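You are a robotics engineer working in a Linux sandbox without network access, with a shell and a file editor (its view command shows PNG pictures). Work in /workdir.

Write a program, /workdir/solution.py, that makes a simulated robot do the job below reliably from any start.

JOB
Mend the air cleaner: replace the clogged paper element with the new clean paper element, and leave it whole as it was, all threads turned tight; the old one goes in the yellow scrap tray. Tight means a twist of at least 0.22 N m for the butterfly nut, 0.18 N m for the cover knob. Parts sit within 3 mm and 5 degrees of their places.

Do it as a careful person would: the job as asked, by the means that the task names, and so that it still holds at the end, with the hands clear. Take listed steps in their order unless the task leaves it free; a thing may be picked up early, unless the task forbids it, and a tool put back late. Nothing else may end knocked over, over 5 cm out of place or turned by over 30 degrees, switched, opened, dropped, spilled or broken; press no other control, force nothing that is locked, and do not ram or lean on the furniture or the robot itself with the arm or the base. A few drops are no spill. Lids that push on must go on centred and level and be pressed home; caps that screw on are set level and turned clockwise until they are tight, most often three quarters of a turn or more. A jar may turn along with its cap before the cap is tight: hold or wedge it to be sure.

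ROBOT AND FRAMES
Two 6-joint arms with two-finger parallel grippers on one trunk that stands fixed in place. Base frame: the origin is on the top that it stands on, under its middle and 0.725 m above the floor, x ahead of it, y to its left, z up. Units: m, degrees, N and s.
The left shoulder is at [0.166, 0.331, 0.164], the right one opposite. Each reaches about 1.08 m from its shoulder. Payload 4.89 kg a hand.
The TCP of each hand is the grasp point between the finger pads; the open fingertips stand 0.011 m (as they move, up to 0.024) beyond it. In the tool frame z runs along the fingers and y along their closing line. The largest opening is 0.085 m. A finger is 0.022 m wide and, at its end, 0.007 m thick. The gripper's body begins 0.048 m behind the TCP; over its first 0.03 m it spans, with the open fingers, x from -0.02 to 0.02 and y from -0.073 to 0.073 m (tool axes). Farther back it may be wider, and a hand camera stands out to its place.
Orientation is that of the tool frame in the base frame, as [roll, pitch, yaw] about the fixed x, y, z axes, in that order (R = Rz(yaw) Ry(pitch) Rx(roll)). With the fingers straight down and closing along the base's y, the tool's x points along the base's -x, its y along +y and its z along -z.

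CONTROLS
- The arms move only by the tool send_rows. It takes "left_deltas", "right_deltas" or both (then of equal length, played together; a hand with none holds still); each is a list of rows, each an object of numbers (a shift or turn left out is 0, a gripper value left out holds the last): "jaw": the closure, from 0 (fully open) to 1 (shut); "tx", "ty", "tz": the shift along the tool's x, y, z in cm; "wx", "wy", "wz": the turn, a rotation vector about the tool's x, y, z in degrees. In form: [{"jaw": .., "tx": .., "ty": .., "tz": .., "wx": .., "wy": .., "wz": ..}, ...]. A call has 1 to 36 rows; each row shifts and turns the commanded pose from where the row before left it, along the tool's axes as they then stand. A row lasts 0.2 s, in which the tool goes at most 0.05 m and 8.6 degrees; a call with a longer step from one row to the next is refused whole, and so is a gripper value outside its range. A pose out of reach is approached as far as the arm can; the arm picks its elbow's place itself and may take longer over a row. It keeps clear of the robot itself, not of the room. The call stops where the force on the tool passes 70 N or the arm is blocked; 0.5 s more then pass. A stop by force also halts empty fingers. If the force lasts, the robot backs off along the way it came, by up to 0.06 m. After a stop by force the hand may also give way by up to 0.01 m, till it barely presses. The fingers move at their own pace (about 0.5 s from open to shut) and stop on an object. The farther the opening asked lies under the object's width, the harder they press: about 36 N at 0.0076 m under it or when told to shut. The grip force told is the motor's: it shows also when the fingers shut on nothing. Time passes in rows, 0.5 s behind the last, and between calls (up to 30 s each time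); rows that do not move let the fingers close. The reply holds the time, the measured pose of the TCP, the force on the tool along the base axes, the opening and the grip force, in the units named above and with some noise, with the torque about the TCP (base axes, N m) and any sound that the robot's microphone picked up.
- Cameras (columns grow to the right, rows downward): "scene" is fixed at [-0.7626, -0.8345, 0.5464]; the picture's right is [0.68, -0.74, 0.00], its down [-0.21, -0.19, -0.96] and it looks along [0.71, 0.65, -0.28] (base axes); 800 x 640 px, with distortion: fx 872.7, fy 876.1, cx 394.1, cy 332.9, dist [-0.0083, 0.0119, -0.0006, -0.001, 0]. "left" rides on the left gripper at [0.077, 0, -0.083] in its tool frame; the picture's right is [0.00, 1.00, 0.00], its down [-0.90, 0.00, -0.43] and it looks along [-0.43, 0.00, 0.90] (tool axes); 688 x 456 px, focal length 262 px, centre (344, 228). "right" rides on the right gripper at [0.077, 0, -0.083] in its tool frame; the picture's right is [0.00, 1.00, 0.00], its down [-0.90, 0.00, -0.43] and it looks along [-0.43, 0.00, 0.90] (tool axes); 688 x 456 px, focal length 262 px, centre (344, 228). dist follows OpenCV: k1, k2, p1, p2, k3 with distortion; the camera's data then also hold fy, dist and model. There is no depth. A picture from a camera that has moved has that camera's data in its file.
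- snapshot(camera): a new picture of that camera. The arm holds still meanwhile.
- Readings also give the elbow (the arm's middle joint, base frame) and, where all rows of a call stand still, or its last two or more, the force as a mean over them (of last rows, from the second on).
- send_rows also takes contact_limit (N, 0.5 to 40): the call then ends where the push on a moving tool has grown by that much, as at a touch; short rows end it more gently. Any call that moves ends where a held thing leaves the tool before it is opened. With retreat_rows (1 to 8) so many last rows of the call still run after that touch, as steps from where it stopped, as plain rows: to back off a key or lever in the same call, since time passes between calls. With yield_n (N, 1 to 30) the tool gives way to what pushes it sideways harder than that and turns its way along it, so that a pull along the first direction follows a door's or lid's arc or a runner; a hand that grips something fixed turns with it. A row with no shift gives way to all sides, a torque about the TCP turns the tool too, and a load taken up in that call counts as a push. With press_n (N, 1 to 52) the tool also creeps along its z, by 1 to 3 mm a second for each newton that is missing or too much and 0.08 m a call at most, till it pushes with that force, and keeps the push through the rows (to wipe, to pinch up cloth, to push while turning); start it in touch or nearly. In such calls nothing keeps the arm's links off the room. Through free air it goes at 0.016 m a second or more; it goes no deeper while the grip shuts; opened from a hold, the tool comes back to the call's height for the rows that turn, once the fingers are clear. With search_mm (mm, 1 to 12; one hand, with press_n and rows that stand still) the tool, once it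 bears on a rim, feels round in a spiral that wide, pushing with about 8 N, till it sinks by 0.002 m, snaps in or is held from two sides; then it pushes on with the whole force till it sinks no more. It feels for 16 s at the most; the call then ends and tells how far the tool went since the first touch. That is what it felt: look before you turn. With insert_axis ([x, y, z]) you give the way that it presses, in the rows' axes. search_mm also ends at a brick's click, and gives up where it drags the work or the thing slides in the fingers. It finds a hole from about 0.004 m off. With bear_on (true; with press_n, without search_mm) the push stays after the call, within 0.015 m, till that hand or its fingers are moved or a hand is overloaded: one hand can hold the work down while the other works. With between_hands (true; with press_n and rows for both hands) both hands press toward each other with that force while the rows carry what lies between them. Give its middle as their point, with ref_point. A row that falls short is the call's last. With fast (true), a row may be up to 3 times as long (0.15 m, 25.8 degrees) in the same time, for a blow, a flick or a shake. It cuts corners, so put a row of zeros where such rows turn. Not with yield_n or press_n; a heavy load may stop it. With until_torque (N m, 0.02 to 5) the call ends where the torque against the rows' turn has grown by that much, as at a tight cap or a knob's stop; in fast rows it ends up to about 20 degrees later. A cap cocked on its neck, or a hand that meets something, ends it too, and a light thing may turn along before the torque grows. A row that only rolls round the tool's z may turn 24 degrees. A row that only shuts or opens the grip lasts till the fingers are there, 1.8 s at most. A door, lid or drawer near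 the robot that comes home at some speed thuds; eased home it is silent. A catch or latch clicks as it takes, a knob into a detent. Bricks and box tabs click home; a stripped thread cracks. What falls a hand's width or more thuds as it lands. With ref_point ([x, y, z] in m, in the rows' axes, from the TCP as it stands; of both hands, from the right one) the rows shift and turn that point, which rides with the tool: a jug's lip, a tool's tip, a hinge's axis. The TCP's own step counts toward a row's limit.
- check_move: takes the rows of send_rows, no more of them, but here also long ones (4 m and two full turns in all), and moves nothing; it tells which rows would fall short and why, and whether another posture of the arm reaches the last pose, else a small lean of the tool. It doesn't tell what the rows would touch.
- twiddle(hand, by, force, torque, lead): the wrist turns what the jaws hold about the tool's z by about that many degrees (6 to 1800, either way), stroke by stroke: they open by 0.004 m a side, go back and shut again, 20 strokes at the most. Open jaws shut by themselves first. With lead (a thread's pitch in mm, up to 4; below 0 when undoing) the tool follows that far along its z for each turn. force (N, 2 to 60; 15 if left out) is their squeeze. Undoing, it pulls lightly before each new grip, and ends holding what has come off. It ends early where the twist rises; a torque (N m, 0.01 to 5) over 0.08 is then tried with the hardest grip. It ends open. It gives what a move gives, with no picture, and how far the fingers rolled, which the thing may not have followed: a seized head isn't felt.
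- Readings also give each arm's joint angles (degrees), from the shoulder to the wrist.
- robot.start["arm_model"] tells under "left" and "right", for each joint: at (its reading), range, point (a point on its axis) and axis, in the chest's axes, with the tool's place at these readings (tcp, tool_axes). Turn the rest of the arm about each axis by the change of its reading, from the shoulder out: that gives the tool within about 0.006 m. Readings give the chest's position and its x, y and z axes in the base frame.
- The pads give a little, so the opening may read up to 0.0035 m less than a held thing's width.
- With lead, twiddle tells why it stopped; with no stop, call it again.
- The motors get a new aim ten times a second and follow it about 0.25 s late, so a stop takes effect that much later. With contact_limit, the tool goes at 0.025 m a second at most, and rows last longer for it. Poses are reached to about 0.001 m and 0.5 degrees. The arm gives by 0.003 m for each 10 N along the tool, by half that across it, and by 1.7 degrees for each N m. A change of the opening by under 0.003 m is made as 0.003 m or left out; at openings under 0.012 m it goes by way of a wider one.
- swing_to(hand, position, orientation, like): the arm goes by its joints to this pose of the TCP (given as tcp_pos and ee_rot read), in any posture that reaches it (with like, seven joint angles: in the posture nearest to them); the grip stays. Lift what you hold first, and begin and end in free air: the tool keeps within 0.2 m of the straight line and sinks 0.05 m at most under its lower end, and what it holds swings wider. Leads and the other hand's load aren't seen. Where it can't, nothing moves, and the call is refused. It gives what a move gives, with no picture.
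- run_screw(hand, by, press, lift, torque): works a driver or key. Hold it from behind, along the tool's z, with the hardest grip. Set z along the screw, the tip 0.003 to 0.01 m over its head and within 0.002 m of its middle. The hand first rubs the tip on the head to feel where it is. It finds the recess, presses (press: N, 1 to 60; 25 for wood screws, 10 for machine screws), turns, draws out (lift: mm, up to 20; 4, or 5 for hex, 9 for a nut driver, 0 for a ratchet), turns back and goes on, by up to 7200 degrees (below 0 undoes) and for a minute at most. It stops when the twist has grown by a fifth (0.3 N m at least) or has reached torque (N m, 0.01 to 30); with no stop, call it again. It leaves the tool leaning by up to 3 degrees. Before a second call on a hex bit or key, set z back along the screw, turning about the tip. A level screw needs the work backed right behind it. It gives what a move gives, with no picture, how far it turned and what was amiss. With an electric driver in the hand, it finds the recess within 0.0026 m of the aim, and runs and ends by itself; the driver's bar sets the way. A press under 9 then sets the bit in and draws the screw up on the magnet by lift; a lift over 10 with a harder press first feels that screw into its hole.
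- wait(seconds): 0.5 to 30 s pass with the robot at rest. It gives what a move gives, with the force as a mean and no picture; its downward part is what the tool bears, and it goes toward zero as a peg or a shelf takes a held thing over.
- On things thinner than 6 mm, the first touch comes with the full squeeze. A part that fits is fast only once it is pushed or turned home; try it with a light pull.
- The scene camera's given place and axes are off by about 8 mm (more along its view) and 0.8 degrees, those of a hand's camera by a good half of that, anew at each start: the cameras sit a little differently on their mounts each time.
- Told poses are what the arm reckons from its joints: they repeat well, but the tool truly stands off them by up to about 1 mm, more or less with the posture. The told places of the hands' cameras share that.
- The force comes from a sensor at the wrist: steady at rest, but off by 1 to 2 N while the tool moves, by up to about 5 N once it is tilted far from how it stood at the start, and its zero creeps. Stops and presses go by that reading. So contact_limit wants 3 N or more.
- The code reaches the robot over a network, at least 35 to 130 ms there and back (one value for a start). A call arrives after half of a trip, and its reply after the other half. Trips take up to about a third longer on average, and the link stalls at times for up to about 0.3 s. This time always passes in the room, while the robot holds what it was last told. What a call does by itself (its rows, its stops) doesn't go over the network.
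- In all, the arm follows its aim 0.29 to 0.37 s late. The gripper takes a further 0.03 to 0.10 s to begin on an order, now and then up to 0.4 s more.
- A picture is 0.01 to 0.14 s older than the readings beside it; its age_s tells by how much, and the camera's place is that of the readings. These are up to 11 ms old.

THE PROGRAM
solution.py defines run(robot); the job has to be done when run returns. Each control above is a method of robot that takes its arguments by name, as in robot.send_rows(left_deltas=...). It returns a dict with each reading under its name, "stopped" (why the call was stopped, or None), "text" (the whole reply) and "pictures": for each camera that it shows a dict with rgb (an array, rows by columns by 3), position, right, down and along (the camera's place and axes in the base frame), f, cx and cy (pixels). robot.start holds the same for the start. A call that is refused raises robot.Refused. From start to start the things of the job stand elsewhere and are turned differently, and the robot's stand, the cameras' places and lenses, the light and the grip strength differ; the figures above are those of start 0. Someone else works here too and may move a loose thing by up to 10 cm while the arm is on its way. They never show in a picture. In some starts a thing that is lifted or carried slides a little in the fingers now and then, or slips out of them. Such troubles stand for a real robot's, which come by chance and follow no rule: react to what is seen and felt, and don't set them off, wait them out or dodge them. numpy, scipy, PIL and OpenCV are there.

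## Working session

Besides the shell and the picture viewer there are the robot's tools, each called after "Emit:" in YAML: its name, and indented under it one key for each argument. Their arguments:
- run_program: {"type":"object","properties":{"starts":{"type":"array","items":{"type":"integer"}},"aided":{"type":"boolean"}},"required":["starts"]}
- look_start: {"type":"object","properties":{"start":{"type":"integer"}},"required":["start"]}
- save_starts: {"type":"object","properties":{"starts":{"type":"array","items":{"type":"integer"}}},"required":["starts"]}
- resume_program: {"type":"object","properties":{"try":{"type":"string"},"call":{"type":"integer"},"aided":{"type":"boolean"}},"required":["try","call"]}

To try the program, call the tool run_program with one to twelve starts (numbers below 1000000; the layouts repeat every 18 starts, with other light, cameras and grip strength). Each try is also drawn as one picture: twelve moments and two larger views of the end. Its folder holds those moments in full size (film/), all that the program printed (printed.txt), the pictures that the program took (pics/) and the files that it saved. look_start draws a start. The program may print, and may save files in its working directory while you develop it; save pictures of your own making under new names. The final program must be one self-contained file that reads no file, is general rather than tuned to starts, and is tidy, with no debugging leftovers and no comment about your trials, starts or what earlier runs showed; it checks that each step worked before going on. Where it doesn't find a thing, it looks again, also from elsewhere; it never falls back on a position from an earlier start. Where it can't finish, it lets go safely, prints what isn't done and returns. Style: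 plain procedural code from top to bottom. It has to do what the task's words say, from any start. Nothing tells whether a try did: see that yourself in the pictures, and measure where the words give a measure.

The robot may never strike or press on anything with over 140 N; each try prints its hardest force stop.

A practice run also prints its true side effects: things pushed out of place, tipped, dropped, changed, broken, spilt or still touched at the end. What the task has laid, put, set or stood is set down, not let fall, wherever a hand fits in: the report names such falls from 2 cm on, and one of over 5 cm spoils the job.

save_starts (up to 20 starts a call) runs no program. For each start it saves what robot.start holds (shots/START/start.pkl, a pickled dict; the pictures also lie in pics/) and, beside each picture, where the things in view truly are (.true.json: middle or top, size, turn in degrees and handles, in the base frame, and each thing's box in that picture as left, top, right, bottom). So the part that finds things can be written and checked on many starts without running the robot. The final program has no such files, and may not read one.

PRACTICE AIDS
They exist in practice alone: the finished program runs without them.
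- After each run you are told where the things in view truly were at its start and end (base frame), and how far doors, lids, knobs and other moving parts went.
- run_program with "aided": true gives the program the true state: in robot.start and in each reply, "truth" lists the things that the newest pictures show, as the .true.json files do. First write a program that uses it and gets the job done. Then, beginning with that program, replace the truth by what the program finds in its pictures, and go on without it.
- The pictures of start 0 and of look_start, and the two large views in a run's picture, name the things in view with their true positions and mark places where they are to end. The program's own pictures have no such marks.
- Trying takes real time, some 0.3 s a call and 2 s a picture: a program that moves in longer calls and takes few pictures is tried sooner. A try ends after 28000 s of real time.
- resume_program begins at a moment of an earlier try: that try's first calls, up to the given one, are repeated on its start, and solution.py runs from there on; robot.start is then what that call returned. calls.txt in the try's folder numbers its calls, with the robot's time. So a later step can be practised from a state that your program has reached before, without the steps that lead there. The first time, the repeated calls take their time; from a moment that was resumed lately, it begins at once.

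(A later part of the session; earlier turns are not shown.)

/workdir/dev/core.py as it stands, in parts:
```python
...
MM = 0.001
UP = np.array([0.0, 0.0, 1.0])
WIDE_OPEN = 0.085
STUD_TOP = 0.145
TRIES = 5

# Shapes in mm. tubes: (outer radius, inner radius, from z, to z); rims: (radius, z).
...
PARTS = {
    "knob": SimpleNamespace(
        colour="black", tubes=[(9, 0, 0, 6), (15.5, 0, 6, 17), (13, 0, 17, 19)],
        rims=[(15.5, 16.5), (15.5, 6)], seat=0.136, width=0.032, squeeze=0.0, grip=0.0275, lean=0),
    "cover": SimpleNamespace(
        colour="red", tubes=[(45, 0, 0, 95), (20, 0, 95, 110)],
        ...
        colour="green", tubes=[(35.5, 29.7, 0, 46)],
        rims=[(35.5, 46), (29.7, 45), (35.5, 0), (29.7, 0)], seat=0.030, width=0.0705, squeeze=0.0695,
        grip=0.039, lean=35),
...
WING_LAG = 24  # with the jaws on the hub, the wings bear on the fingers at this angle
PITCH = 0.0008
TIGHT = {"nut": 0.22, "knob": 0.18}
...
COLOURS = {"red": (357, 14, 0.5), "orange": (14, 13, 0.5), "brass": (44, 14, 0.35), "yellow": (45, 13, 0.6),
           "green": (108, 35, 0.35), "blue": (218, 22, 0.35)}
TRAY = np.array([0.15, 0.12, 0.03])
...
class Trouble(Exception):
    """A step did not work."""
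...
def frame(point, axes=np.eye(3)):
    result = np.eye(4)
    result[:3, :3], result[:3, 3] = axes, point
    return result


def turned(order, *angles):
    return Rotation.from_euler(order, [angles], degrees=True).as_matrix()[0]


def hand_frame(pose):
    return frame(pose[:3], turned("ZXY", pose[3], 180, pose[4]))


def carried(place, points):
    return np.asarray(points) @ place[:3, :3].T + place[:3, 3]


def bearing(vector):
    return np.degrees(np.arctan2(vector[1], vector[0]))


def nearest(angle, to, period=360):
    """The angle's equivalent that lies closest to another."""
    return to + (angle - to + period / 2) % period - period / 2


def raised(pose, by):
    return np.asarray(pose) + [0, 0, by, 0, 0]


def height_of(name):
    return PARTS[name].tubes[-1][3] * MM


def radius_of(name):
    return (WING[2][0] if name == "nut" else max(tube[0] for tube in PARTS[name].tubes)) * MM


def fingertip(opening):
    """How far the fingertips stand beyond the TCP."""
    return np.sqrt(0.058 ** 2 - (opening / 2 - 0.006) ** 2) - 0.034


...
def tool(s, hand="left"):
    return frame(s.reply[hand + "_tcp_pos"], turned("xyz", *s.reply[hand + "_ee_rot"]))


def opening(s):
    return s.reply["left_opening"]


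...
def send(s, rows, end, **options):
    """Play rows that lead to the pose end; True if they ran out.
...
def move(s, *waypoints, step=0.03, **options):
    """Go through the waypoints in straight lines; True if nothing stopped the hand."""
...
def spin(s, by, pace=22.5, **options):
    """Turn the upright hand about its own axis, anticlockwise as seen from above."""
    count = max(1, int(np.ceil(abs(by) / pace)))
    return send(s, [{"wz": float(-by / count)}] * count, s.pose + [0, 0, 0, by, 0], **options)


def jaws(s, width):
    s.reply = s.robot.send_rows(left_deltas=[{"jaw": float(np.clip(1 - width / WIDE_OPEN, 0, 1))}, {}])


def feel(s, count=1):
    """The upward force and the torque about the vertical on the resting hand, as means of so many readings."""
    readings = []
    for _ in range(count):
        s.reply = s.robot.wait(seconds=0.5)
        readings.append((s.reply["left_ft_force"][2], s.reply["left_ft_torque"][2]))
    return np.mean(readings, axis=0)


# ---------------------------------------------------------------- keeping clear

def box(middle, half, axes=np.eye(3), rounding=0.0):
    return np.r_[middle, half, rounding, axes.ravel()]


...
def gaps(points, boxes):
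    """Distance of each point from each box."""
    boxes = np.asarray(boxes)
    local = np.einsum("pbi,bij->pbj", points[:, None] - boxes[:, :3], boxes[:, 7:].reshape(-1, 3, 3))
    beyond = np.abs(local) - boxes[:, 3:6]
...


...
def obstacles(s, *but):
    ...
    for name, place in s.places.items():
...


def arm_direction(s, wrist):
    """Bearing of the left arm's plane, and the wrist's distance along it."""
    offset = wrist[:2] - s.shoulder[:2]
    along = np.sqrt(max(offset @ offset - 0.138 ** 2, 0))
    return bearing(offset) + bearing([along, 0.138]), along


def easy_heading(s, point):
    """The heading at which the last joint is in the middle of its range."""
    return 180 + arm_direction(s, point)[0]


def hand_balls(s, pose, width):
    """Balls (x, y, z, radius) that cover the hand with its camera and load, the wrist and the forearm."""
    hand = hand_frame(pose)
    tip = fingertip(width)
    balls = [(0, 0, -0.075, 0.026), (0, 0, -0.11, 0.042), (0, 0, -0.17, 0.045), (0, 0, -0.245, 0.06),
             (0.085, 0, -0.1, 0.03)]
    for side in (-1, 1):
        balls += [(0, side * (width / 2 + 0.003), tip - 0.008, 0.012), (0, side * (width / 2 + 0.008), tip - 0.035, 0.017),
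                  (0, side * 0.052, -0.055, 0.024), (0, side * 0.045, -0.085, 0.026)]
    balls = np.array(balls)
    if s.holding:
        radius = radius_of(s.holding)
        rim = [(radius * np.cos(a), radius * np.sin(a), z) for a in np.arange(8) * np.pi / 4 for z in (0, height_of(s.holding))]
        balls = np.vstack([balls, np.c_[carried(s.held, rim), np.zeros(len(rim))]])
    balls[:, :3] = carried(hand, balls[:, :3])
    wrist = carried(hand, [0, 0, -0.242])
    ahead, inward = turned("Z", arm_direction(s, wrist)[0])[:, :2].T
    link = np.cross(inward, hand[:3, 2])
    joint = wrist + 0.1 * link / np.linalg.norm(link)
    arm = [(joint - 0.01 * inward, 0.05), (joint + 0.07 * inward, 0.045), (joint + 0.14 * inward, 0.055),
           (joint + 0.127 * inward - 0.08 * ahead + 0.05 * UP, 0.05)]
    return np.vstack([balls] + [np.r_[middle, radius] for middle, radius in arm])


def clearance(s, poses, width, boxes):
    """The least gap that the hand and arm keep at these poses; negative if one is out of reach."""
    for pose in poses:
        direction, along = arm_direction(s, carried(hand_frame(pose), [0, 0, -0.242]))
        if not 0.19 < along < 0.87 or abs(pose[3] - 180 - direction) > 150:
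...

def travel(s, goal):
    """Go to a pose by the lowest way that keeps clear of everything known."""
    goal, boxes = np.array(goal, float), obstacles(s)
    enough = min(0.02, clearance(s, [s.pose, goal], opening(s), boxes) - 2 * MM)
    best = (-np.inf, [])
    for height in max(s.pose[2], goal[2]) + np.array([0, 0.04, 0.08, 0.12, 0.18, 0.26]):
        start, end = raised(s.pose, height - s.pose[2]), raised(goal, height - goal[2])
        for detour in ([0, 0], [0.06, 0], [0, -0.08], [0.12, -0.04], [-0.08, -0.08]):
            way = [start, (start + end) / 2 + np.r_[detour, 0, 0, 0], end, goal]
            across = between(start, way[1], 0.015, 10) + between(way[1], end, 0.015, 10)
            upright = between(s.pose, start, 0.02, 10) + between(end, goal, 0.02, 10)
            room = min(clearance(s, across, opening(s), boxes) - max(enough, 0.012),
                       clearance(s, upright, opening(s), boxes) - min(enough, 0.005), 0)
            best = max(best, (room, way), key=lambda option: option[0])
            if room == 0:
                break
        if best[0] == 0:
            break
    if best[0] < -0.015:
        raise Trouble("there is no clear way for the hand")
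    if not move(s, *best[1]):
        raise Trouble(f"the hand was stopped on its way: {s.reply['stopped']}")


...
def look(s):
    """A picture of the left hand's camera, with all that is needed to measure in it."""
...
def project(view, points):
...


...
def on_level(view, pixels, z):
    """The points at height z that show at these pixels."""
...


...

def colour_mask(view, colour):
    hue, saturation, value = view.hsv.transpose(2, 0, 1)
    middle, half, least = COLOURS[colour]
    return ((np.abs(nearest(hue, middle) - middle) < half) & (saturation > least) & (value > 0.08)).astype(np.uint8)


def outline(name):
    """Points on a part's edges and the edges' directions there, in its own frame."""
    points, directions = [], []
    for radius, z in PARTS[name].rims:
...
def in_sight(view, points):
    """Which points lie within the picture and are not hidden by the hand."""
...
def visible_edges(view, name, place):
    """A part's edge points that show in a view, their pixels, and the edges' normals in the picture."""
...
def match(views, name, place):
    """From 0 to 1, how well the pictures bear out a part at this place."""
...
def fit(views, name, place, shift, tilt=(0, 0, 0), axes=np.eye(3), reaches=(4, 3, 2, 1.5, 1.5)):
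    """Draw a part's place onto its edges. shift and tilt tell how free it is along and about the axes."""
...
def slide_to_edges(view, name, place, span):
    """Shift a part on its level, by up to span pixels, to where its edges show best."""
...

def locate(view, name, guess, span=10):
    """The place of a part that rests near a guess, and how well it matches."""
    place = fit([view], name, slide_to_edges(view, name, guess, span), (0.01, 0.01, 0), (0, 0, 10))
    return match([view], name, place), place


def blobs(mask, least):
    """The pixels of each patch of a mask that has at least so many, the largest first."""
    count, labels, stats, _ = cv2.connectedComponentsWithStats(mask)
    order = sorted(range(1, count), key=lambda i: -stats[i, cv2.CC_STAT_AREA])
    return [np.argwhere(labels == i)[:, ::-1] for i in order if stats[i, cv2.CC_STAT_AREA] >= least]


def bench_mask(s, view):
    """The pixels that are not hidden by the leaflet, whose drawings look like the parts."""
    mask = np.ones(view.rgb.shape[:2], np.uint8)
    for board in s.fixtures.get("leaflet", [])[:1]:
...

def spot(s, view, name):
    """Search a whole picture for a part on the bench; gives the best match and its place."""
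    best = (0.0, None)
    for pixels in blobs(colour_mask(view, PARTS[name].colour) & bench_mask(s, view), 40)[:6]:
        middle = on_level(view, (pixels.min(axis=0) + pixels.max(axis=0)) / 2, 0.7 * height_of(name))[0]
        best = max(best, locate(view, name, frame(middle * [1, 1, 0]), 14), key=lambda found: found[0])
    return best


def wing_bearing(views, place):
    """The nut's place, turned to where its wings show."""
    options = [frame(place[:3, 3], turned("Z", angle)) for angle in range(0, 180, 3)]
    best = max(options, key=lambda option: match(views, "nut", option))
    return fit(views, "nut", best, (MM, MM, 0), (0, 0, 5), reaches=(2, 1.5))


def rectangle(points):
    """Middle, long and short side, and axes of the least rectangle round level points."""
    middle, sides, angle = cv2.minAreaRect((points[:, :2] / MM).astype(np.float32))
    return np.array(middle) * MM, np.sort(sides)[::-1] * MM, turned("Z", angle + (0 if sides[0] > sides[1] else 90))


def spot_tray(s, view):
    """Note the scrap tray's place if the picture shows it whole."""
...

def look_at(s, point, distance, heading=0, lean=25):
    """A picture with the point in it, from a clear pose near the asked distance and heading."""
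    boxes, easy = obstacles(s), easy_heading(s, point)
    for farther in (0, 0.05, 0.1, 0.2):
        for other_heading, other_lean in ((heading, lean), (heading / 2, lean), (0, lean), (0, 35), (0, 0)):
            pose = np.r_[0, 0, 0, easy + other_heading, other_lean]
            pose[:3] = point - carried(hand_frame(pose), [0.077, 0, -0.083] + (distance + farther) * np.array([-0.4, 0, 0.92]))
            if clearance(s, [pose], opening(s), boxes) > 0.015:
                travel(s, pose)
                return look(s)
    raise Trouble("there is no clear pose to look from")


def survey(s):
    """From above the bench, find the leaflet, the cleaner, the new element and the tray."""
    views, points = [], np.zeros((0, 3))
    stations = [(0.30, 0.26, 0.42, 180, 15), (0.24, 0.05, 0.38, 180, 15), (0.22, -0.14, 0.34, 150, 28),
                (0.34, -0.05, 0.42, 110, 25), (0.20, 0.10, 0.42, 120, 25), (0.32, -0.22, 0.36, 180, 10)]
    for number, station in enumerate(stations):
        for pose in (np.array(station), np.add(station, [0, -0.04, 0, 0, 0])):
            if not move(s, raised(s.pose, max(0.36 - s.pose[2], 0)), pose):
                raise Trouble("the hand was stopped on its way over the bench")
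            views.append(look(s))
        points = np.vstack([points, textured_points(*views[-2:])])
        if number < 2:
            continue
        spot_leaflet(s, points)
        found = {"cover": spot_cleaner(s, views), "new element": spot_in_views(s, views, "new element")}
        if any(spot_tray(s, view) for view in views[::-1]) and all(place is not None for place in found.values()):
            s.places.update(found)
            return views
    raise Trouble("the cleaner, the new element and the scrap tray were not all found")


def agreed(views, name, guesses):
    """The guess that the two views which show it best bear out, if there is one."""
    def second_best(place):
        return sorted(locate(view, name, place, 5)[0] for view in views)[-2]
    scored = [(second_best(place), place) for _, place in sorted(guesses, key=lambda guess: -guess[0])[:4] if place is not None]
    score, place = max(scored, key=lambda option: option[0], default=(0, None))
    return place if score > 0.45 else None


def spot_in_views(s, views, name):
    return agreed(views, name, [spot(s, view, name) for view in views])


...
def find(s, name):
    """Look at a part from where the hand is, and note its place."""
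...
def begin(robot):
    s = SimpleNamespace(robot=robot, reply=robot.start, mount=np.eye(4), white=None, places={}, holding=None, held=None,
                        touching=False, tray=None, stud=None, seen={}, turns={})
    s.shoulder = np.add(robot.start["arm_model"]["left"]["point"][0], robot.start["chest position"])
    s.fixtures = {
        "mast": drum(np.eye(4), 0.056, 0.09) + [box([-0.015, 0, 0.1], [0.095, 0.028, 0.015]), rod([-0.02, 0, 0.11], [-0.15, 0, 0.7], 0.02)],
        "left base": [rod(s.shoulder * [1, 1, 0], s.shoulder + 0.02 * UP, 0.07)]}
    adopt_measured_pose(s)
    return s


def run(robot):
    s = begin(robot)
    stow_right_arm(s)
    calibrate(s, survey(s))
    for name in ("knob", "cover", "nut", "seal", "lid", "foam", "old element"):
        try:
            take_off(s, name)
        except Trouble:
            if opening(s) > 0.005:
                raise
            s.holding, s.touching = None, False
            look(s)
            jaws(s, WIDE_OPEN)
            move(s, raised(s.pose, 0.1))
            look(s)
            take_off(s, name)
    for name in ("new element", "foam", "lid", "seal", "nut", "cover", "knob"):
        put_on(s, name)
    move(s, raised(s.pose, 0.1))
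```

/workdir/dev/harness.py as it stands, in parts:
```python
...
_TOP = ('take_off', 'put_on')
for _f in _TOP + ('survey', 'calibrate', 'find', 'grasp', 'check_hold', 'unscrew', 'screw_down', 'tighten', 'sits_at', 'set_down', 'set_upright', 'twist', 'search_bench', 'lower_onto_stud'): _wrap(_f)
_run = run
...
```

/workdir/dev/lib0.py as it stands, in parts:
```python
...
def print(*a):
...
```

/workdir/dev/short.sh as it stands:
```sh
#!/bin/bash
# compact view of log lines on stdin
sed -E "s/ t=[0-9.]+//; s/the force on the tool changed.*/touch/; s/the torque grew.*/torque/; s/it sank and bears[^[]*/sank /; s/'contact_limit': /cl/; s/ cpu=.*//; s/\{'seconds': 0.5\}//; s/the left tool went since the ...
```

```bash
cd /workdir; grep -E 'until_torque' runs/017_start0/log.txt | dev/short.sh | sed -E "s/spin \{'until_torque': //; s/p=\[[^]]*, ([0-9.]*)\]/z\1/; s/F=\[[^]]*\] //; s/ g=[0-9.]+//" | cut -c1-90 | paste - - | column -t -s$'\t'; grep -i -E 'sound|crack' runs/017_start0/*.txt | head; sed -n '/ \.542 /,/ \.546 /p' runs/017_start0/log.txt | dev/short.sh | cut -c1-330; python3 - <<'E'
from PIL import Image
import glob
fs=sorted(glob.glob('/workdir/runs/017_start0/pics/*_left.png'))
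pick=[fs[-1],fs[-3],fs[-12],fs[-24]]
M=Image.new('RGB',(1200,300))
for i,f in enumerate(pick): M.paste(Image.open(f).crop((304,210,404,310)).resize((300,300),Image.LANCZOS).point(lambda v:255*(v/255)**0.6),(i*300,0))
M.save('/tmp/m.png')
E
```

```text
 .542 jaw 0.0000 p=[0.0206, 0.1199, 0.1296] y=138.6 F=[-2.5, 6.6, 15.7] Tz=0.93 o=0.0177 g=35.3 
 .543 spin {'until_torque': 2.2} p=[0.0219, 0.1166, 0.129] y=91.7 F=[5.0, -12.0, 0.7] Tz=1.11 o=0.0264 g=35.2 
TRUTH thr 2.20 way -1 ran out 1 hand turned -45.0 heading 90 nut ([0.02, 0.12, 0.108], 'yaw', 142.0, 'tilt', 0, 'size', [0.038, 0.017, 0.017], 'age', 0)
[544] screw_down nut -> c=[0.0227 0.1168 0.1115] tilt=1.5 yaw=-64 err=[ 2.7 -3.2 3.5] true tilt=0 yaw=142.0 age=0 held=[ 0.2 0.8 26. ]
 .545 jaw 0.0520 p=[0.0234, 0.1145, 0.1293] y=92.8 F=[1.9, -0.7, 1.3] Tz=0.0 o=0.0524 g=0.1 ["left hand out of reach, approached as far as the arm can: row 1 (row 1: the arm can't take that pose from this posture; short by 0.0 m and 3.0 degrees)"]
 .546 send p=[0.0202, 0.1206, 0.1646] y=92.9 F=[1.9, -0.2, 0.6] Tz=0.0 o=0.0524 g=0.0 bash: column: command not found
```

View /tmp/m.png

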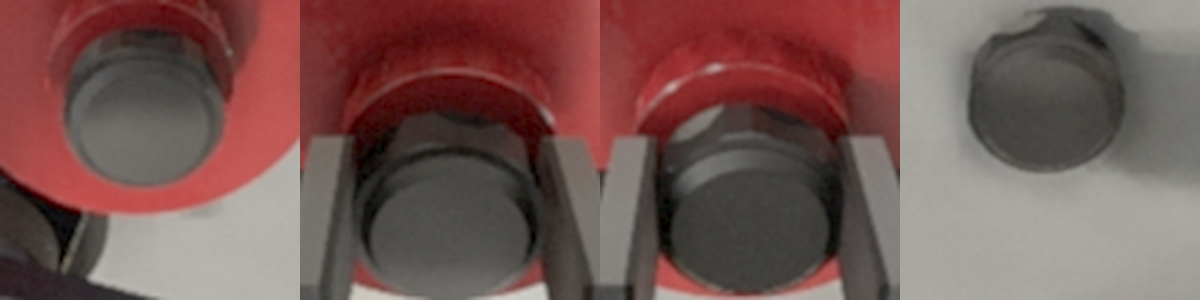

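```bash
cd /workdir; grep -E 'until_torque' runs/017_start0/log.txt | dev/short.sh | sed -E "s/^ \.[0-9]+ spin \{'until_torque': //; s/p=\[[^]]*\] //; s/F=\[[^]]*\] //; s/ g=[0-9.]+//; s/ torque//; s/y=[-0-9.]+ //" | cut -c1-60 | paste - - - - 
```

```text
0.14} Tz=0.04 o=0.0156 	0.14} Tz=0.03 o=0.0156 	0.14} Tz=0.03 o=0.0156 	0.14} Tz=0.02 o=0.0156 
0.14} Tz=0.03 o=0.0156 	0.14} Tz=0.05 o=0.0156 	0.14} Tz=0.03 o=0.0156 	0.14} Tz=0.02 o=0.0156 
0.14} Tz=0.05 o=0.0156 	0.14} Tz=0.05 o=0.0156 	0.14} Tz=0.04 o=0.0156 	0.14} Tz=-0.12 o=0.0156 STOP
0.1} Tz=0.14 o=0.0156 STOP	0.15} Tz=-0.1 o=0.0156 	0.2} Tz=-0.19 o=0.0156 STOP	0.25} Tz=-0.1 o=0.0156 STOP
0.3} Tz=-0.06 o=0.016 STOP	0.15} Tz=0.17 o=0.0156 STOP	0.22} Tz=0.08 o=0.0156 STOP	0.35} Tz=-0.02 o=0.016 STOP
0.4} Tz=0.06 o=0.016 STOP	0.22} Tz=0.1 o=0.0156 STOP	0.3} Tz=-0.01 o=0.016 STOP	0.5} Tz=-0.02 o=0.016 STOP
0.3} Tz=0.01 o=0.016 STOP	0.6} Tz=0.2 o=0.016 STOP	0.8} Tz=0.03 o=0.016 STOP	1.0} Tz=0.22 o=0.016 
1.3} Tz=0.47 o=0.0163 	1.7} Tz=1.31 o=0.0201 	2.2} Tz=1.11 o=0.0264 	0.14} Tz=0.02 o=0.032 
0.14} Tz=0.02 o=0.032 	0.14} Tz=0.02 o=0.032 	0.14} Tz=0.03 o=0.032 	0.14} Tz=0.04 o=0.032 
0.14} Tz=0.02 o=0.032 	0.14} Tz=0.03 o=0.032 	0.14} Tz=0.02 o=0.032 	0.14} Tz=0.02 o=0.032 
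0.14} Tz=0.03 o=0.032 	0.14} Tz=0.04 o=0.032 	0.14} Tz=-0.13 o=0.032 STOP	0.1} Tz=0.15 o=0.032 STOP
0.15} Tz=0.12 o=0.032 STOP	0.2} Tz=-0.12 o=0.032 STOP	0.25} Tz=-0.08 o=0.032 STOP	0.3} Tz=-0.31 o=0.032 STOP
0.15} Tz=0.35 o=0.032 STOP	0.22} Tz=-0.11 o=0.032 	0.35} Tz=-0.27 o=0.032 STOP	0.4} Tz=-0.39 o=0.0304 STOP
0.22} Tz=-0.19 o=0.0304 	0.3} Tz=-0.03 o=0.0304 	0.5} Tz=-0.47 o=0.0304 STOP	0.3} Tz=-0.33 o=0.0304 
0.6} Tz=-0.4 o=0.0304 STOP	0.8} Tz=-0.11 o=0.0308 STOP	1.0} Tz=0.57 o=0.0313 	1.3} Tz=0.52 o=0.032 
1.7} Tz=0.3 o=0.0316 	2.2} Tz=0.08 o=0.0313 		
```

```bash
cd /workdir/dev
python3 - <<'E'
p='a_head.py'; t=open(p).read()
t=t.replace("width=0.0705, squeeze=0.0695","width=0.0685, squeeze=0.066")
t=t.replace("TRIES = 5\n","TRIES = 6\nBENCH = np.array([[-0.12, -0.5], [0.58, 0.4]])  # the corners of the top between and before the arms\n")
open(p,'w').write(t)

p='b_motion.py'; t=open(p).read()
old=t[t.index('def arm_direction'):t.index('def travel')]
t=t.replace(old,'''def arm_direction(s, wrist):
    """The bearing of the plane in which the left arm bends."""
    offset = wrist[:2] - s.shoulder[:2]
    return bearing(offset) + bearing([np.sqrt(max(offset @ offset - 0.134 ** 2, 0)), 0.134])


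def easy_heading(s, point):
    """The heading at which the last joint is in the middle of its range."""
    return 180 + arm_direction(s, point)


def hand_balls(s, width):
    """Balls (x, y, z, radius) in the tool's frame that cover the hand with its camera and its load."""
    tip = fingertip(width)
    balls = [(0, 0, -0.075, 0.026), (0, 0, -0.11, 0.042), (0, 0, -0.17, 0.045), (0, 0, -0.245, 0.06),
             (0.085, 0, -0.1, 0.03)]
    for side in (-1, 1):
        balls += [(0, side * (width / 2 + 0.003), tip - 0.008, 0.012), (0, side * (width / 2 + 0.008), tip - 0.035, 0.017),
                  (0, side * 0.052, -0.055, 0.024), (0, side * 0.045, -0.085, 0.026)]
    if s.holding:
        radius = radius_of(s.holding)
        balls += [(*carried(s.held, [radius * np.cos(angle), radius * np.sin(angle), z]), 0)
                  for angle in np.arange(8) * np.pi / 4 for z in (0, height_of(s.holding))]
    return np.array(balls)


def arm_balls(s, pose):
    """Balls that cover the arm at a pose, from the wrist to the middle of the upper arm; None if it is out of reach."""
    hand = hand_frame(pose)
    wrist = carried(hand, [0, 0, -0.242])
    direction = arm_direction(s, wrist)
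    ahead, inward = turned("Z", direction)[:, :2].T
    link = np.cross(inward, hand[:3, 2])
    joint = wrist + 0.1 * link / np.linalg.norm(link) + 0.134 * inward
    span = np.linalg.norm(joint - s.shoulder)
    if (wrist - s.shoulder) @ ahead < 0.18 or not 0.2 < span < 0.805 or abs(pose[3] - 180 - direction) > 150:
        return None
    rise = np.arctan2(joint[2] - s.shoulder[2], (joint - s.shoulder) @ ahead)
    rise += np.arccos((0.425 ** 2 + span ** 2 - 0.392 ** 2) / (2 * 0.425 * span))
    elbow = s.shoulder + 0.425 * (np.cos(rise) * ahead + np.sin(rise) * UP)
    links = [(joint - 0.144 * inward, joint + 0.005 * inward, 4, 0.052), (joint, elbow, 10, 0.048),
             (elbow - 0.145 * inward, elbow, 3, 0.068),
             ((s.shoulder + elbow) / 2 - 0.138 * inward, elbow - 0.138 * inward, 5, 0.055)]
    return np.vstack([np.c_[np.linspace(start, end, count), np.full(count, radius)] for start, end, count, radius in links])


def clearance(s, poses, width, boxes):
    """The least gap that the hand and arm keep at these poses; negative if one is out of reach."""
    hand, balls = hand_balls(s, width), []
    for pose in poses:
        balls += [np.c_[carried(hand_frame(pose), hand[:, :3]), hand[:, 3]], arm_balls(s, pose)]
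        if balls[-1] is None:
            return -1.0
    balls = np.vstack(balls)
    return (gaps(balls[:, :3], boxes).min(axis=1) - balls[:, 3]).min()


''')
old=t[t.index('def feel'):t.index('# ---------------------------------------------------------------- keeping')]
t=t.replace(old,'''def upward_force(s):
    s.reply = s.robot.wait(seconds=0.5)
    return s.reply["left_ft_force"][2]


''')
open(p,'w').write(t)

p='c_vision.py'; t=open(p).read()
t=t.replace('''def colour_mask(view, colour):
    hue, saturation, value = view.hsv.transpose(2, 0, 1)
''','''def colour_mask(view, colour):
    """The pixels of a colour; for black and steel, those that stand out from the grey around them."""
    hue, saturation, value = view.hsv.transpose(2, 0, 1)
    if colour not in COLOURS:
        around = cv2.medianBlur(np.uint8(np.clip(value, 0, 1) * 255), 101 if colour == "black" else 21) / 255
        ratio = (value + 0.01) / (around + 0.01)
        mask = ((ratio < 0.6 if colour == "black" else np.abs(ratio - 1) > 0.18) & (saturation < 0.4)).astype(np.uint8)
        return cv2.morphologyEx(mask, cv2.MORPH_CLOSE, np.ones((5, 5)))
''')
old=t[t.index('def locate'):t.index('def blobs')]
t=t.replace(old,'''def locate(view, name, guess, span=10):
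    """The place of a part that rests near a guess, and how well it matches."""
    place = fit([view], name, slide_to_edges(view, name, guess, span), (0.01, 0.01, 0), (0, 0, 10))
    return match([view], name, place), place


def best_of(found):
    return max(found, key=lambda option: option[0], default=(0.0, None))


def ways_round(name, foot):
    """The places of an upright part that look different."""
    return [frame(foot, turned("Z", angle)) for angle in (range(0, 180, 10) if name == "nut" else [0])]


''')
old=t[t.index('def spot('):t.index('def rectangle')]
t=t.replace(old,'''def spot(s, view, name):
    """Search a whole picture for a part on the bench; gives matches and their places."""
    found, others = [], [place[:2, 3] for other, place in s.places.items() if other != name]
    for pixels in blobs(colour_mask(view, PARTS[name].colour) & bench_mask(s, view), 40):
        points = on_level(view, pixels, 0.7 * height_of(name))
        middle, sides, _ = rectangle(points)
        if (0.8 * radius_of(name) < sides[0] < 3 * radius_of(name) + 1.5 * height_of(name)
                and (BENCH[0] < middle).all() and (middle < BENCH[1]).all()):
            found.append(best_of(locate(view, name, guess, 14) for guess in ways_round(name, [*middle, 0])))
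    return [(score, place) for score, place in found if all(np.linalg.norm(place[:2, 3] - other) > 0.02 for other in others)]


def spot_on_stud(s, view, name):
    """The best match for a part at any height on the stud, and its place."""
    guesses = [guess for z in np.arange(PARTS[name].seat, STUD_TOP + 2 * MM, 2 * MM) for guess in ways_round(name, s.stud + z * UP)]
    guesses.sort(key=lambda guess: -match([view], name, guess))
    places = [fit([view], name, guess, (0.5 * MM, 0.5 * MM, 2 * MM), (0, 0, 5), reaches=(2, 1.5)) for guess in guesses[:30]]
    return best_of((match([view], name, place), place) for place in places)


''')
open(p,'w').write(t)

p='d_survey.py'; t=open(p).read()
old=t[t.index('def look_at'):t.index('def survey')]
t=t.replace(old,'''def look_at(s, point, distance, heading=0, lean=25):
    """A picture with the point in it, from a clear pose near the asked distance and heading."""
    boxes, easy = obstacles(s), easy_heading(s, point)
    sight = np.array([0, 0, 1] if s.holding else [-0.4, 0, 0.92])
    for farther in (0, 0.05, -0.04, 0.1, 0.2):
        for other_heading, other_lean in ((heading, lean), (heading / 2, lean), (0, lean), (0, 35), (heading, 0), (0, 0), (0, -20)):
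            pose = np.r_[0, 0, 0, easy + other_heading, other_lean]
            pose[:3] = point - carried(hand_frame(pose), [0.077, 0, -0.083] + (distance + farther) * sight)
            if clearance(s, [pose], opening(s), boxes) > 0.015:
                travel(s, pose)
                return look(s)
    raise Trouble("there is no clear pose to look from")


''')
t=t.replace('return agreed(views, name, [spot(s, view, name) for view in views])','return agreed(views, name, [found for view in views for found in spot(s, view, name)])')
t=t.replace('''    score, place = max(scored, key=lambda option: option[0], default=(0, None))
''','''    score, place = best_of(scored)
''')
t+='''def find(s, view, name):
    """Note the exact place of a part on the bench; False if it is not near its noted place."""
    score, place = locate(view, name, s.places[name], 14)
    if score > 0.4:
        s.places[name] = place
    return score > 0.4


def rise(s, height=0.2):
    if s.pose[2] < height and not move(s, raised(s.pose, height - s.pose[2]), step=0.015) and s.reply["stopped"]:
        raise Trouble(f"the hand could not be raised: {s.reply['stopped']}")


def search(s, name):
    """Look from several sides for a part that is not where it was: on the stud and all over the bench."""
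    last, views, found = s.places[name][:3, 3] * [1, 1, 0], [], []
    rise(s)
    for point, heading in ((last, 0), (last, 70), (last, -70), (s.stud, 0), (s.stud, -70), (s.tray[:3, 3], 0), (s.tray[:3, 3], 70)):
        views.append(look_at(s, point + 0.05 * UP, 0.28, heading, 10))
        found += spot(s, views[-1], name) + [spot_on_stud(s, views[-1], name)]
        place = agreed(views, name, found) if len(views) > 1 else None
        if place is not None:
            s.places[name] = place
            return
    raise Trouble(f"the {name} is nowhere to be seen")


def tray_in_place(s, view):
    """Whether what shows of the tray lies where the tray was noted."""
    for pixels in blobs(colour_mask(view, "yellow") & bench_mask(s, view), 1000)[:1]:
        points = carried(np.linalg.inv(s.tray), on_level(view, pixels, 0.8 * TRAY[2]))
        return np.mean((np.abs(points[:, :2]) < TRAY[:2] / 2 + 0.008).all(axis=1)) > 0.95
    return False


def search_tray(s):
    rise(s)
    if not any(spot_tray(s, look_at(s, s.tray[:3, 3], 0.33, heading, 10)) for heading in (0, 70, -70, 120)):
        raise Trouble("the scrap tray is nowhere to be seen")


'''
open(p,'w').write(t)
E
cat > e_handling.py <<'E'
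# ---------------------------------------------------------------- parts on the bench

def wide_for(name):
    return float(np.clip(PARTS[name].width + 0.025, 0.052, WIDE_OPEN))


def on_stud(s, place):
    return np.linalg.norm(place[:2, 3] - s.stud[:2]) < 0.012


def load(s):
    """The place of the held part."""
    return tool(s) @ s.held


def grip_pose(name, foot, heading):
    return np.r_[foot + PARTS[name].grip * UP, heading, PARTS[name].lean]


def standing_pose(s, foot, heading):
    """The hand's pose that holds its load upright with the foot at a point."""
    pose = np.r_[0, 0, 0, heading, bearing([-s.held[2, 2], s.held[0, 2]])]
    pose[:3] = foot - carried(hand_frame(pose), s.held[:3, 3])
    return pose


def roomiest(s, name, poses):
    """The most room that any of these poses leaves to come down to it and open the fingers, and that pose."""
    boxes = obstacles(s, name)
    rooms = [clearance(s, [raised(pose, by) for by in (0, 0.03, 0.07, 0.14)], wide_for(name), boxes) for pose in poses]
    return best_of((min(room, 0.03) - 3e-5 * abs(pose[3] - easy_heading(s, pose[:3])), pose) for room, pose in zip(rooms, poses))


def free_spot(s):
    """A point of the bench for the held part, well away from all else, and a heading for the hand there."""
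    name = s.holding
    spots = np.array([(x, y, 0) for x in np.arange(0.1, BENCH[1, 0] - 0.12, 0.02) for y in np.arange(-0.36, 0.19, 0.02)])
    spots = spots[np.linalg.norm(spots - s.shoulder, axis=1) < 0.8]
    space = np.min([gaps(spots + z * UP, obstacles(s)).min(axis=1) - more for z, more in ((0.005, 0), (0.1, 0.04))], axis=0)
    space -= radius_of(name)
    merit = np.minimum(space, 0.035 + 0.6 * height_of(name)) - 0.05 * np.linalg.norm(spots - s.stud, axis=1)
    order = [i for i in np.argsort(-merit) if space[i] > 0.01]
    for enough in (0.02, 0.008):
        for foot in spots[order]:
            room, pose = roomiest(s, name, [standing_pose(s, foot, easy_heading(s, foot) + angle) for angle in range(-120, 121, 30)])
            if room > enough:
                return foot, pose[3]
    raise Trouble(f"there is no room to put the {name} down")


def check_hold(s):
    """Measure in a picture how the load sits in the fingers."""
    name, view = s.holding, look(s)
    place = fit([view], name, view.hand @ s.held, (3 * MM, 0.3 * MM, 0.3 * MM), (0, 1, 10 * (name == "nut")), turned("Z", s.pose[3]))
    score = match([view], name, place)
    if opening(s) < PARTS[name].width - 0.008 or (PARTS[name].squeeze and score < 0.3):
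        raise Trouble(f"the {name} is no longer in the fingers")
    s.held = np.linalg.inv(view.hand) @ place
    return score


def close_on(s, name, squeeze):
    s.touching = True
    jaws(s, squeeze)
    if abs(opening(s) - PARTS[name].width) > 0.005:
        raise Trouble(f"the fingers did not close on the {name}")
    s.holding, s.held = name, np.linalg.inv(tool(s)) @ s.places[name]


def release(s):
    s.places[s.holding] = load(s)
    jaws(s, wide_for(s.holding))
    s.holding, s.touching = None, False


def pick_up(s, name):
    """Take a part from the bench."""
    def best_pose():
        foot = s.places[name][:3, 3]
        headings = easy_heading(s, foot) + np.arange(-135, 136, 15)
        if name == "nut":
            headings = nearest(bearing(s.places[name][:3, 0]) - WING_LAG, headings.mean(), 180) + np.array([-180, 0, 180])
        return roomiest(s, name, [grip_pose(name, foot, heading) for heading in headings])[1]
    jaws(s, wide_for(name))
    travel(s, raised(best_pose(), HOVER))
    if not find(s, look(s), name):
        raise Trouble(f"the {name} is not where it was")
    pose = best_pose()
    travel(s, raised(pose, HOVER))
    if not move(s, pose, contact_limit=6):
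        raise Trouble(f"the fingers met something on their way to the {name}")
    close_on(s, name, PARTS[name].squeeze)


def hover(s, foot, heading):
    """Bring the load over a point; gives a picture from there."""
    travel(s, raised(standing_pose(s, foot, heading), HOVER))
    check_hold(s)


def set_down(s, foot):
    """Lower the load until it stands at a point, and let go; gives a picture of it there."""
    name, pose = s.holding, standing_pose(s, foot, s.pose[3])
    move(s, raised(pose, HOVER))
    s.touching = True
    move(s, raised(pose, -MM), contact_limit=5)
    if load(s)[2, 3] > foot[2] + 0.008:
        raise Trouble(f"something is in the way of the {name}")
    release(s)
    s.places[name] = frame(foot, turned("Z", bearing(s.places[name][:3, 0])))
    move(s, raised(s.pose, HOVER), step=0.015)
    view = look(s)
    if not find(s, view, name):
        raise Trouble(f"the {name} does not stand where it was put")
    return view


def park(s):
    foot, heading = free_spot(s)
    hover(s, foot, heading)
    set_down(s, foot)


def scrap(s):
    foot = s.tray[:3, 3]
    poses = [standing_pose(s, foot + TRAY[2] * UP, easy_heading(s, foot) + angle) for angle in range(-135, 136, 15)]
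    hover(s, foot, roomiest(s, s.holding, poses)[1][3])
    if not (tray_in_place(s, look(s)) and tray_in_place(s, set_down(s, foot))):
        raise Trouble("the scrap tray is not where it was")


E
sed -i 's/^TRIES = 6/HOVER = 0.06\nTRIES = 6/' a_head.py
cat > f_job.py <<'E'
# ---------------------------------------------------------------- parts on the stud

def sits_at(s, name):
    """Look at the stud from above and note where a part sits on it; gives its height over its seat."""
    travel(s, np.r_[s.stud + max(0.195, s.places[name][2, 3] + height_of(name) + 0.035) * UP, easy_heading(s, s.stud), 0])
    score, place = spot_on_stud(s, look(s), name)
    if score < 0.3:
        raise Trouble(f"the {name} does not show on the stud")
    s.places[name] = place
    return place[2, 3] - PARTS[name].seat


def stroke_end(s, side):
    """The hand's heading at the anticlockwise (1) or clockwise (-1) end of a half turn."""
    return easy_heading(s, s.stud) - 10 + 90 * side


def unscrew(s, name):
    """Undo the knob or the nut by half turns, till a light pull lifts it."""
    turns = 0
    while turns < 12:
        slack = upward_force(s)
        close_on(s, name, 0)
        turns += (stroke_end(s, 1) - s.pose[3]) / 360
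        if not spin(s, stroke_end(s, 1) - s.pose[3]):
            release(s)
            break
        low = raised(s.pose, PITCH / 2)
        move(s, raised(low, 3.5 * MM))
        if slack - upward_force(s) < 3:
            s.turns.setdefault(name, turns)
            return
        move(s, low)
        release(s)
        spin(s, -180)
    raise Trouble(f"the {name} does not come undone")


def take_from_stud(s, name):
    """Grip a part where it sits on the stud, and undo it if it has a thread."""
    part = PARTS[name]
    jaws(s, wide_for(name))
    over = sits_at(s, name)
    heading = {"knob": stroke_end(s, -1),
               "nut": nearest(bearing(s.places[name][:3, 0]) + WING_LAG, stroke_end(s, 0), 180)}.get(name, easy_heading(s, s.stud))
    s.places[name][:3, 3] = s.stud + (part.seat + (over if over > 3 * MM else 0)) * UP
    pose = grip_pose(name, s.places[name][:3, 3], heading)
    travel(s, raised(pose, max(STUD_TOP + 0.02 - pose[2], 0.035)))
    if not move(s, pose, contact_limit=6):
        raise Trouble(f"the fingers met something on their way to the {name}")
    if name in TIGHT:
        unscrew(s, name)
    else:
        close_on(s, name, 0 if name == "seal" else part.squeeze)


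def lower_onto_stud(s):
    """Bring the load down the stud to its seat or, if it has a thread, to the start of that."""
    name = s.holding
    heading = stroke_end(s, 1) if name in TIGHT else easy_heading(s, s.stud)
    goal = PARTS[name].seat + s.turns.get(name, 0) * PITCH
    travel(s, standing_pose(s, s.stud + (STUD_TOP + 0.02) * UP, heading))
    check_hold(s)
    move(s, standing_pose(s, s.stud + (STUD_TOP + 0.008) * UP, heading))
    s.touching = True
    if name == "seal":
        move(s, raised(s.pose, -0.014), contact_limit=8)
        jaws(s, 0)
    push = 35 if name == "seal" else 7
    for _ in range(5):
        move(s, raised(s.pose, goal - load(s)[2, 3] - 0.4 * MM * push), contact_limit=push)
        if opening(s) < PARTS[name].width - 0.008:
            break
        if load(s)[2, 3] - goal < 2 * MM:
            return
        if "force" in (s.reply["stopped"] or ""):
            send(s, [{}] * 3, s.pose, press_n=8, search_mm=3, insert_axis=(-s.aim[2, :3]).tolist())
    raise Trouble(f"the {name} does not go down the stud")


def screw_down(s):
    """Run the knob or nut down by half turns till it bears; then pull it up twice, to double the twist asked."""
    name, turns, stops = s.holding, 0, 0
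    move(s, raised(s.pose, -2 * MM))
    for _ in range(30):
        before = s.pose[3]
        pace, twist = (3, 2.2 * TIGHT[name]) if stops else (12, 0.14)
        stroke_done = spin(s, stroke_end(s, -1) - before, pace, until_torque=twist)
        stops += "torque" in (s.reply["stopped"] or "")
        turns += (before - s.pose[3]) / 360
        release(s)
        if stops and turns < s.turns[name] - 1.5:
            raise Trouble(f"the {name} binds before it is down")
        if stops == 3:
            return
        if stroke_done:
            spin(s, 180)
        move(s, grip_pose(name, s.stud + (PARTS[name].seat + max(s.turns[name] - turns, 0) * PITCH) * UP, s.pose[3]))
        close_on(s, name, 0)
    release(s)
    raise Trouble(f"the {name} does not get tight")


# ---------------------------------------------------------------- the job

def get_hold(s, name):
    """Have a part in the fingers and lift it clear, wherever it is now."""
    if not s.holding:
        (take_from_stud if on_stud(s, s.places[name]) else pick_up)(s, name)
    lift = (STUD_TOP + 0.012 if on_stud(s, load(s)) else 0.025) - load(s)[2, 3]
    if lift > 0 and not move(s, raised(s.pose, lift), contact_limit=40 if name == "seal" else 20):
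        raise Trouble(f"the {name} could not be lifted: {s.reply['stopped']}")
    s.touching = False
    check_hold(s)


def take_off(s, name):
    get_hold(s, name)
    (scrap if name == "old element" else park)(s)


def put_on(s, name):
    if s.holding:
        take_off(s, name)
    get_hold(s, name)
    lower_onto_stud(s)
    (screw_down if name in TIGHT else release)(s)
    rise(s, max(STUD_TOP + 0.02, s.pose[2] + 0.035))
    if abs(sits_at(s, name)) > 4 * MM:
        raise Trouble(f"the {name} is not on its seat")


def recover(s, name):
    """After a mishap, see whether the part is still held, and else where it is."""
    if s.holding:
        try:
            check_hold(s)
            if name == "old element":
                search_tray(s)
            return
        except Trouble:
            s.places[name], s.holding = load(s), None
    jaws(s, wide_for(name))
    s.touching = False
    search(s, name)


def attempt(s, step, name):
    for number in range(TRIES):
        try:
            if number:
                recover(s, name)
            return step(s, name)
        except Trouble as trouble:
            print(f"Trouble: {trouble}")
    raise Trouble(f"gave up on the {name}")


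E
python3 - <<'E'
p='/workdir/dev/z_run.py'; t=open(p).read()
t=t[:t.index('    for name in ("knob"')]+'''    for name in ("knob", "cover", "nut", "seal", "lid", "foam", "old element"):
        attempt(s, take_off, name)
    for name in ("new element", "foam", "lid", "seal", "nut", "cover", "knob"):
        attempt(s, put_on, name)
    rise(s, 0.28)
'''
t=t.replace("seen={}, ","").replace('''        "left base": [''','''        "beyond the bench": [box([BENCH[1, 0] + 0.5, 0, 0.5], [0.5, 2, 1])],
        "left base": [''')
open(p,'w').write(t)
p='/workdir/dev/harness.py'; t=open(p).read()
t=t.replace("'grasp', ","").replace("'tighten', ","").replace("'set_down', 'set_upright', 'twist', 'search_bench'","'set_upright', 'search'")
open(p,'w').write(t)
E
./build.sh; python3 -m pyflakes core.py 2>&1 | head
cat > off.py <<'E'
"""Offline helpers: rebuild views from a try's shots.pkl."""
import sys, pickle, glob, time; sys.path.insert(0, '/workdir/dev')
from core import *
import core
np.set_printoptions(precision=4, suppress=True, linewidth=200)
NAMES = {'knob': 'cover knob', 'cover': 'cleaner cover', 'nut': 'butterfly nut', 'seal': 'rubber seal', 'lid': 'element lid', 'foam': 'foam sleeve', 'old element': 'clogged paper element', 'new element': 'clean paper element'}
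def shots(run):
    return pickle.load(open(f'/workdir/runs/{run}/shots.pkl', 'rb'))
def view_of(sh):
    p = dict(sh['pic']); p['rgb'] = cv2.imdecode(p['rgb'], 1)
    s = SimpleNamespace(**pickle.loads(pickle.dumps(sh['state']))); s.reply = sh['reply']
    s.robot = SimpleNamespace(snapshot=lambda camera: {'pictures': {'left': p}})
    return s, look(s)
def true_of(sh, name):
    return next((x for x in sh['truth'] if x['name'] == NAMES[name]), None)
def draw(view, items, crop=None, zoom=3):
    im = cv2.resize(np.uint8(np.clip(view.rgb, 0, 1) ** 0.7 * 255), None, fx=zoom, fy=zoom, interpolation=cv2.INTER_CUBIC)
    for (name, place), col in zip(items, [(255, 255, 0), (0, 255, 255), (255, 0, 255)] * 9):
        for p in visible_edges(view, name, place)[1]: cv2.circle(im, tuple(int(round(v)) for v in (p + .5) * zoom - .5), 1, col, -1)
    if crop is not None:
        c = (project(view, items[0][1][:3, 3]) * zoom).astype(int); im = cv2.getRectSubPix(im, (crop, crop), tuple(map(float, c)))
    return im
def sheet(ims, cols):
    ims = ims + [ims[0] * 0] * (-len(ims) % cols)
    cv2.imwrite('/tmp/m.png', np.vstack([np.hstack(ims[i:i + cols]) for i in range(0, len(ims), cols)])[..., ::-1])
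E
cat > t1.py <<'E'
from off import *
res = {}
for run in ['014_start0', '014_start1', '014_start2', '014_start7', '014_start13']:
    for sh in shots(run)[20::3]:
        s, v = view_of(sh)
        if v.hand[2, 3] < 0.15: continue
        for name in ('knob', 'nut', 'seal', 'lid', 'foam', 'cover', 'new element'):
            x = true_of(sh, name)
            if not x or x['foot_top_z'][0] > 0.002: continue
            pl = frame([*x['centre'][:2], 0]); pts = carried(pl, outline(name)[0])
            if in_sight(v, pts).mean() < 0.95: continue
            t = time.time(); f = spot(s, v, name); t = time.time() - t
            good = [a for a, p in f if np.linalg.norm(p[:2, 3] - x['centre'][:2]) < .006]; bad = [a for a, p in f if np.linalg.norm(p[:2, 3] - x['centre'][:2]) >= .006]
            res.setdefault(name, []).append(f"{max(good, default=0):.2f}/{max(bad, default=0):.2f}" + (f"({t:.0f}s)" if t > 2 else ""))
for k, r in res.items(): print(k, ' '.join(r))
E
python3 t1.py
```

```text
python3.13: No module named pyflakes
knob 0.73/0.40 0.71/0.42 0.76/0.27 0.75/0.62 0.78/0.22 0.73/0.79 0.69/0.28 0.73/0.45
seal 0.83/0.00 0.82/0.00 0.00/0.16 0.76/0.20
nut 0.45/0.32(3s) 0.43/0.36(4s) 0.47/0.36(2s) 0.53/0.35(3s)
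new element 0.90/0.36 0.90/0.34 0.91/0.33 0.55/0.27 0.87/0.00 0.87/0.00
lid 0.81/0.00
foam 0.80/0.00
```

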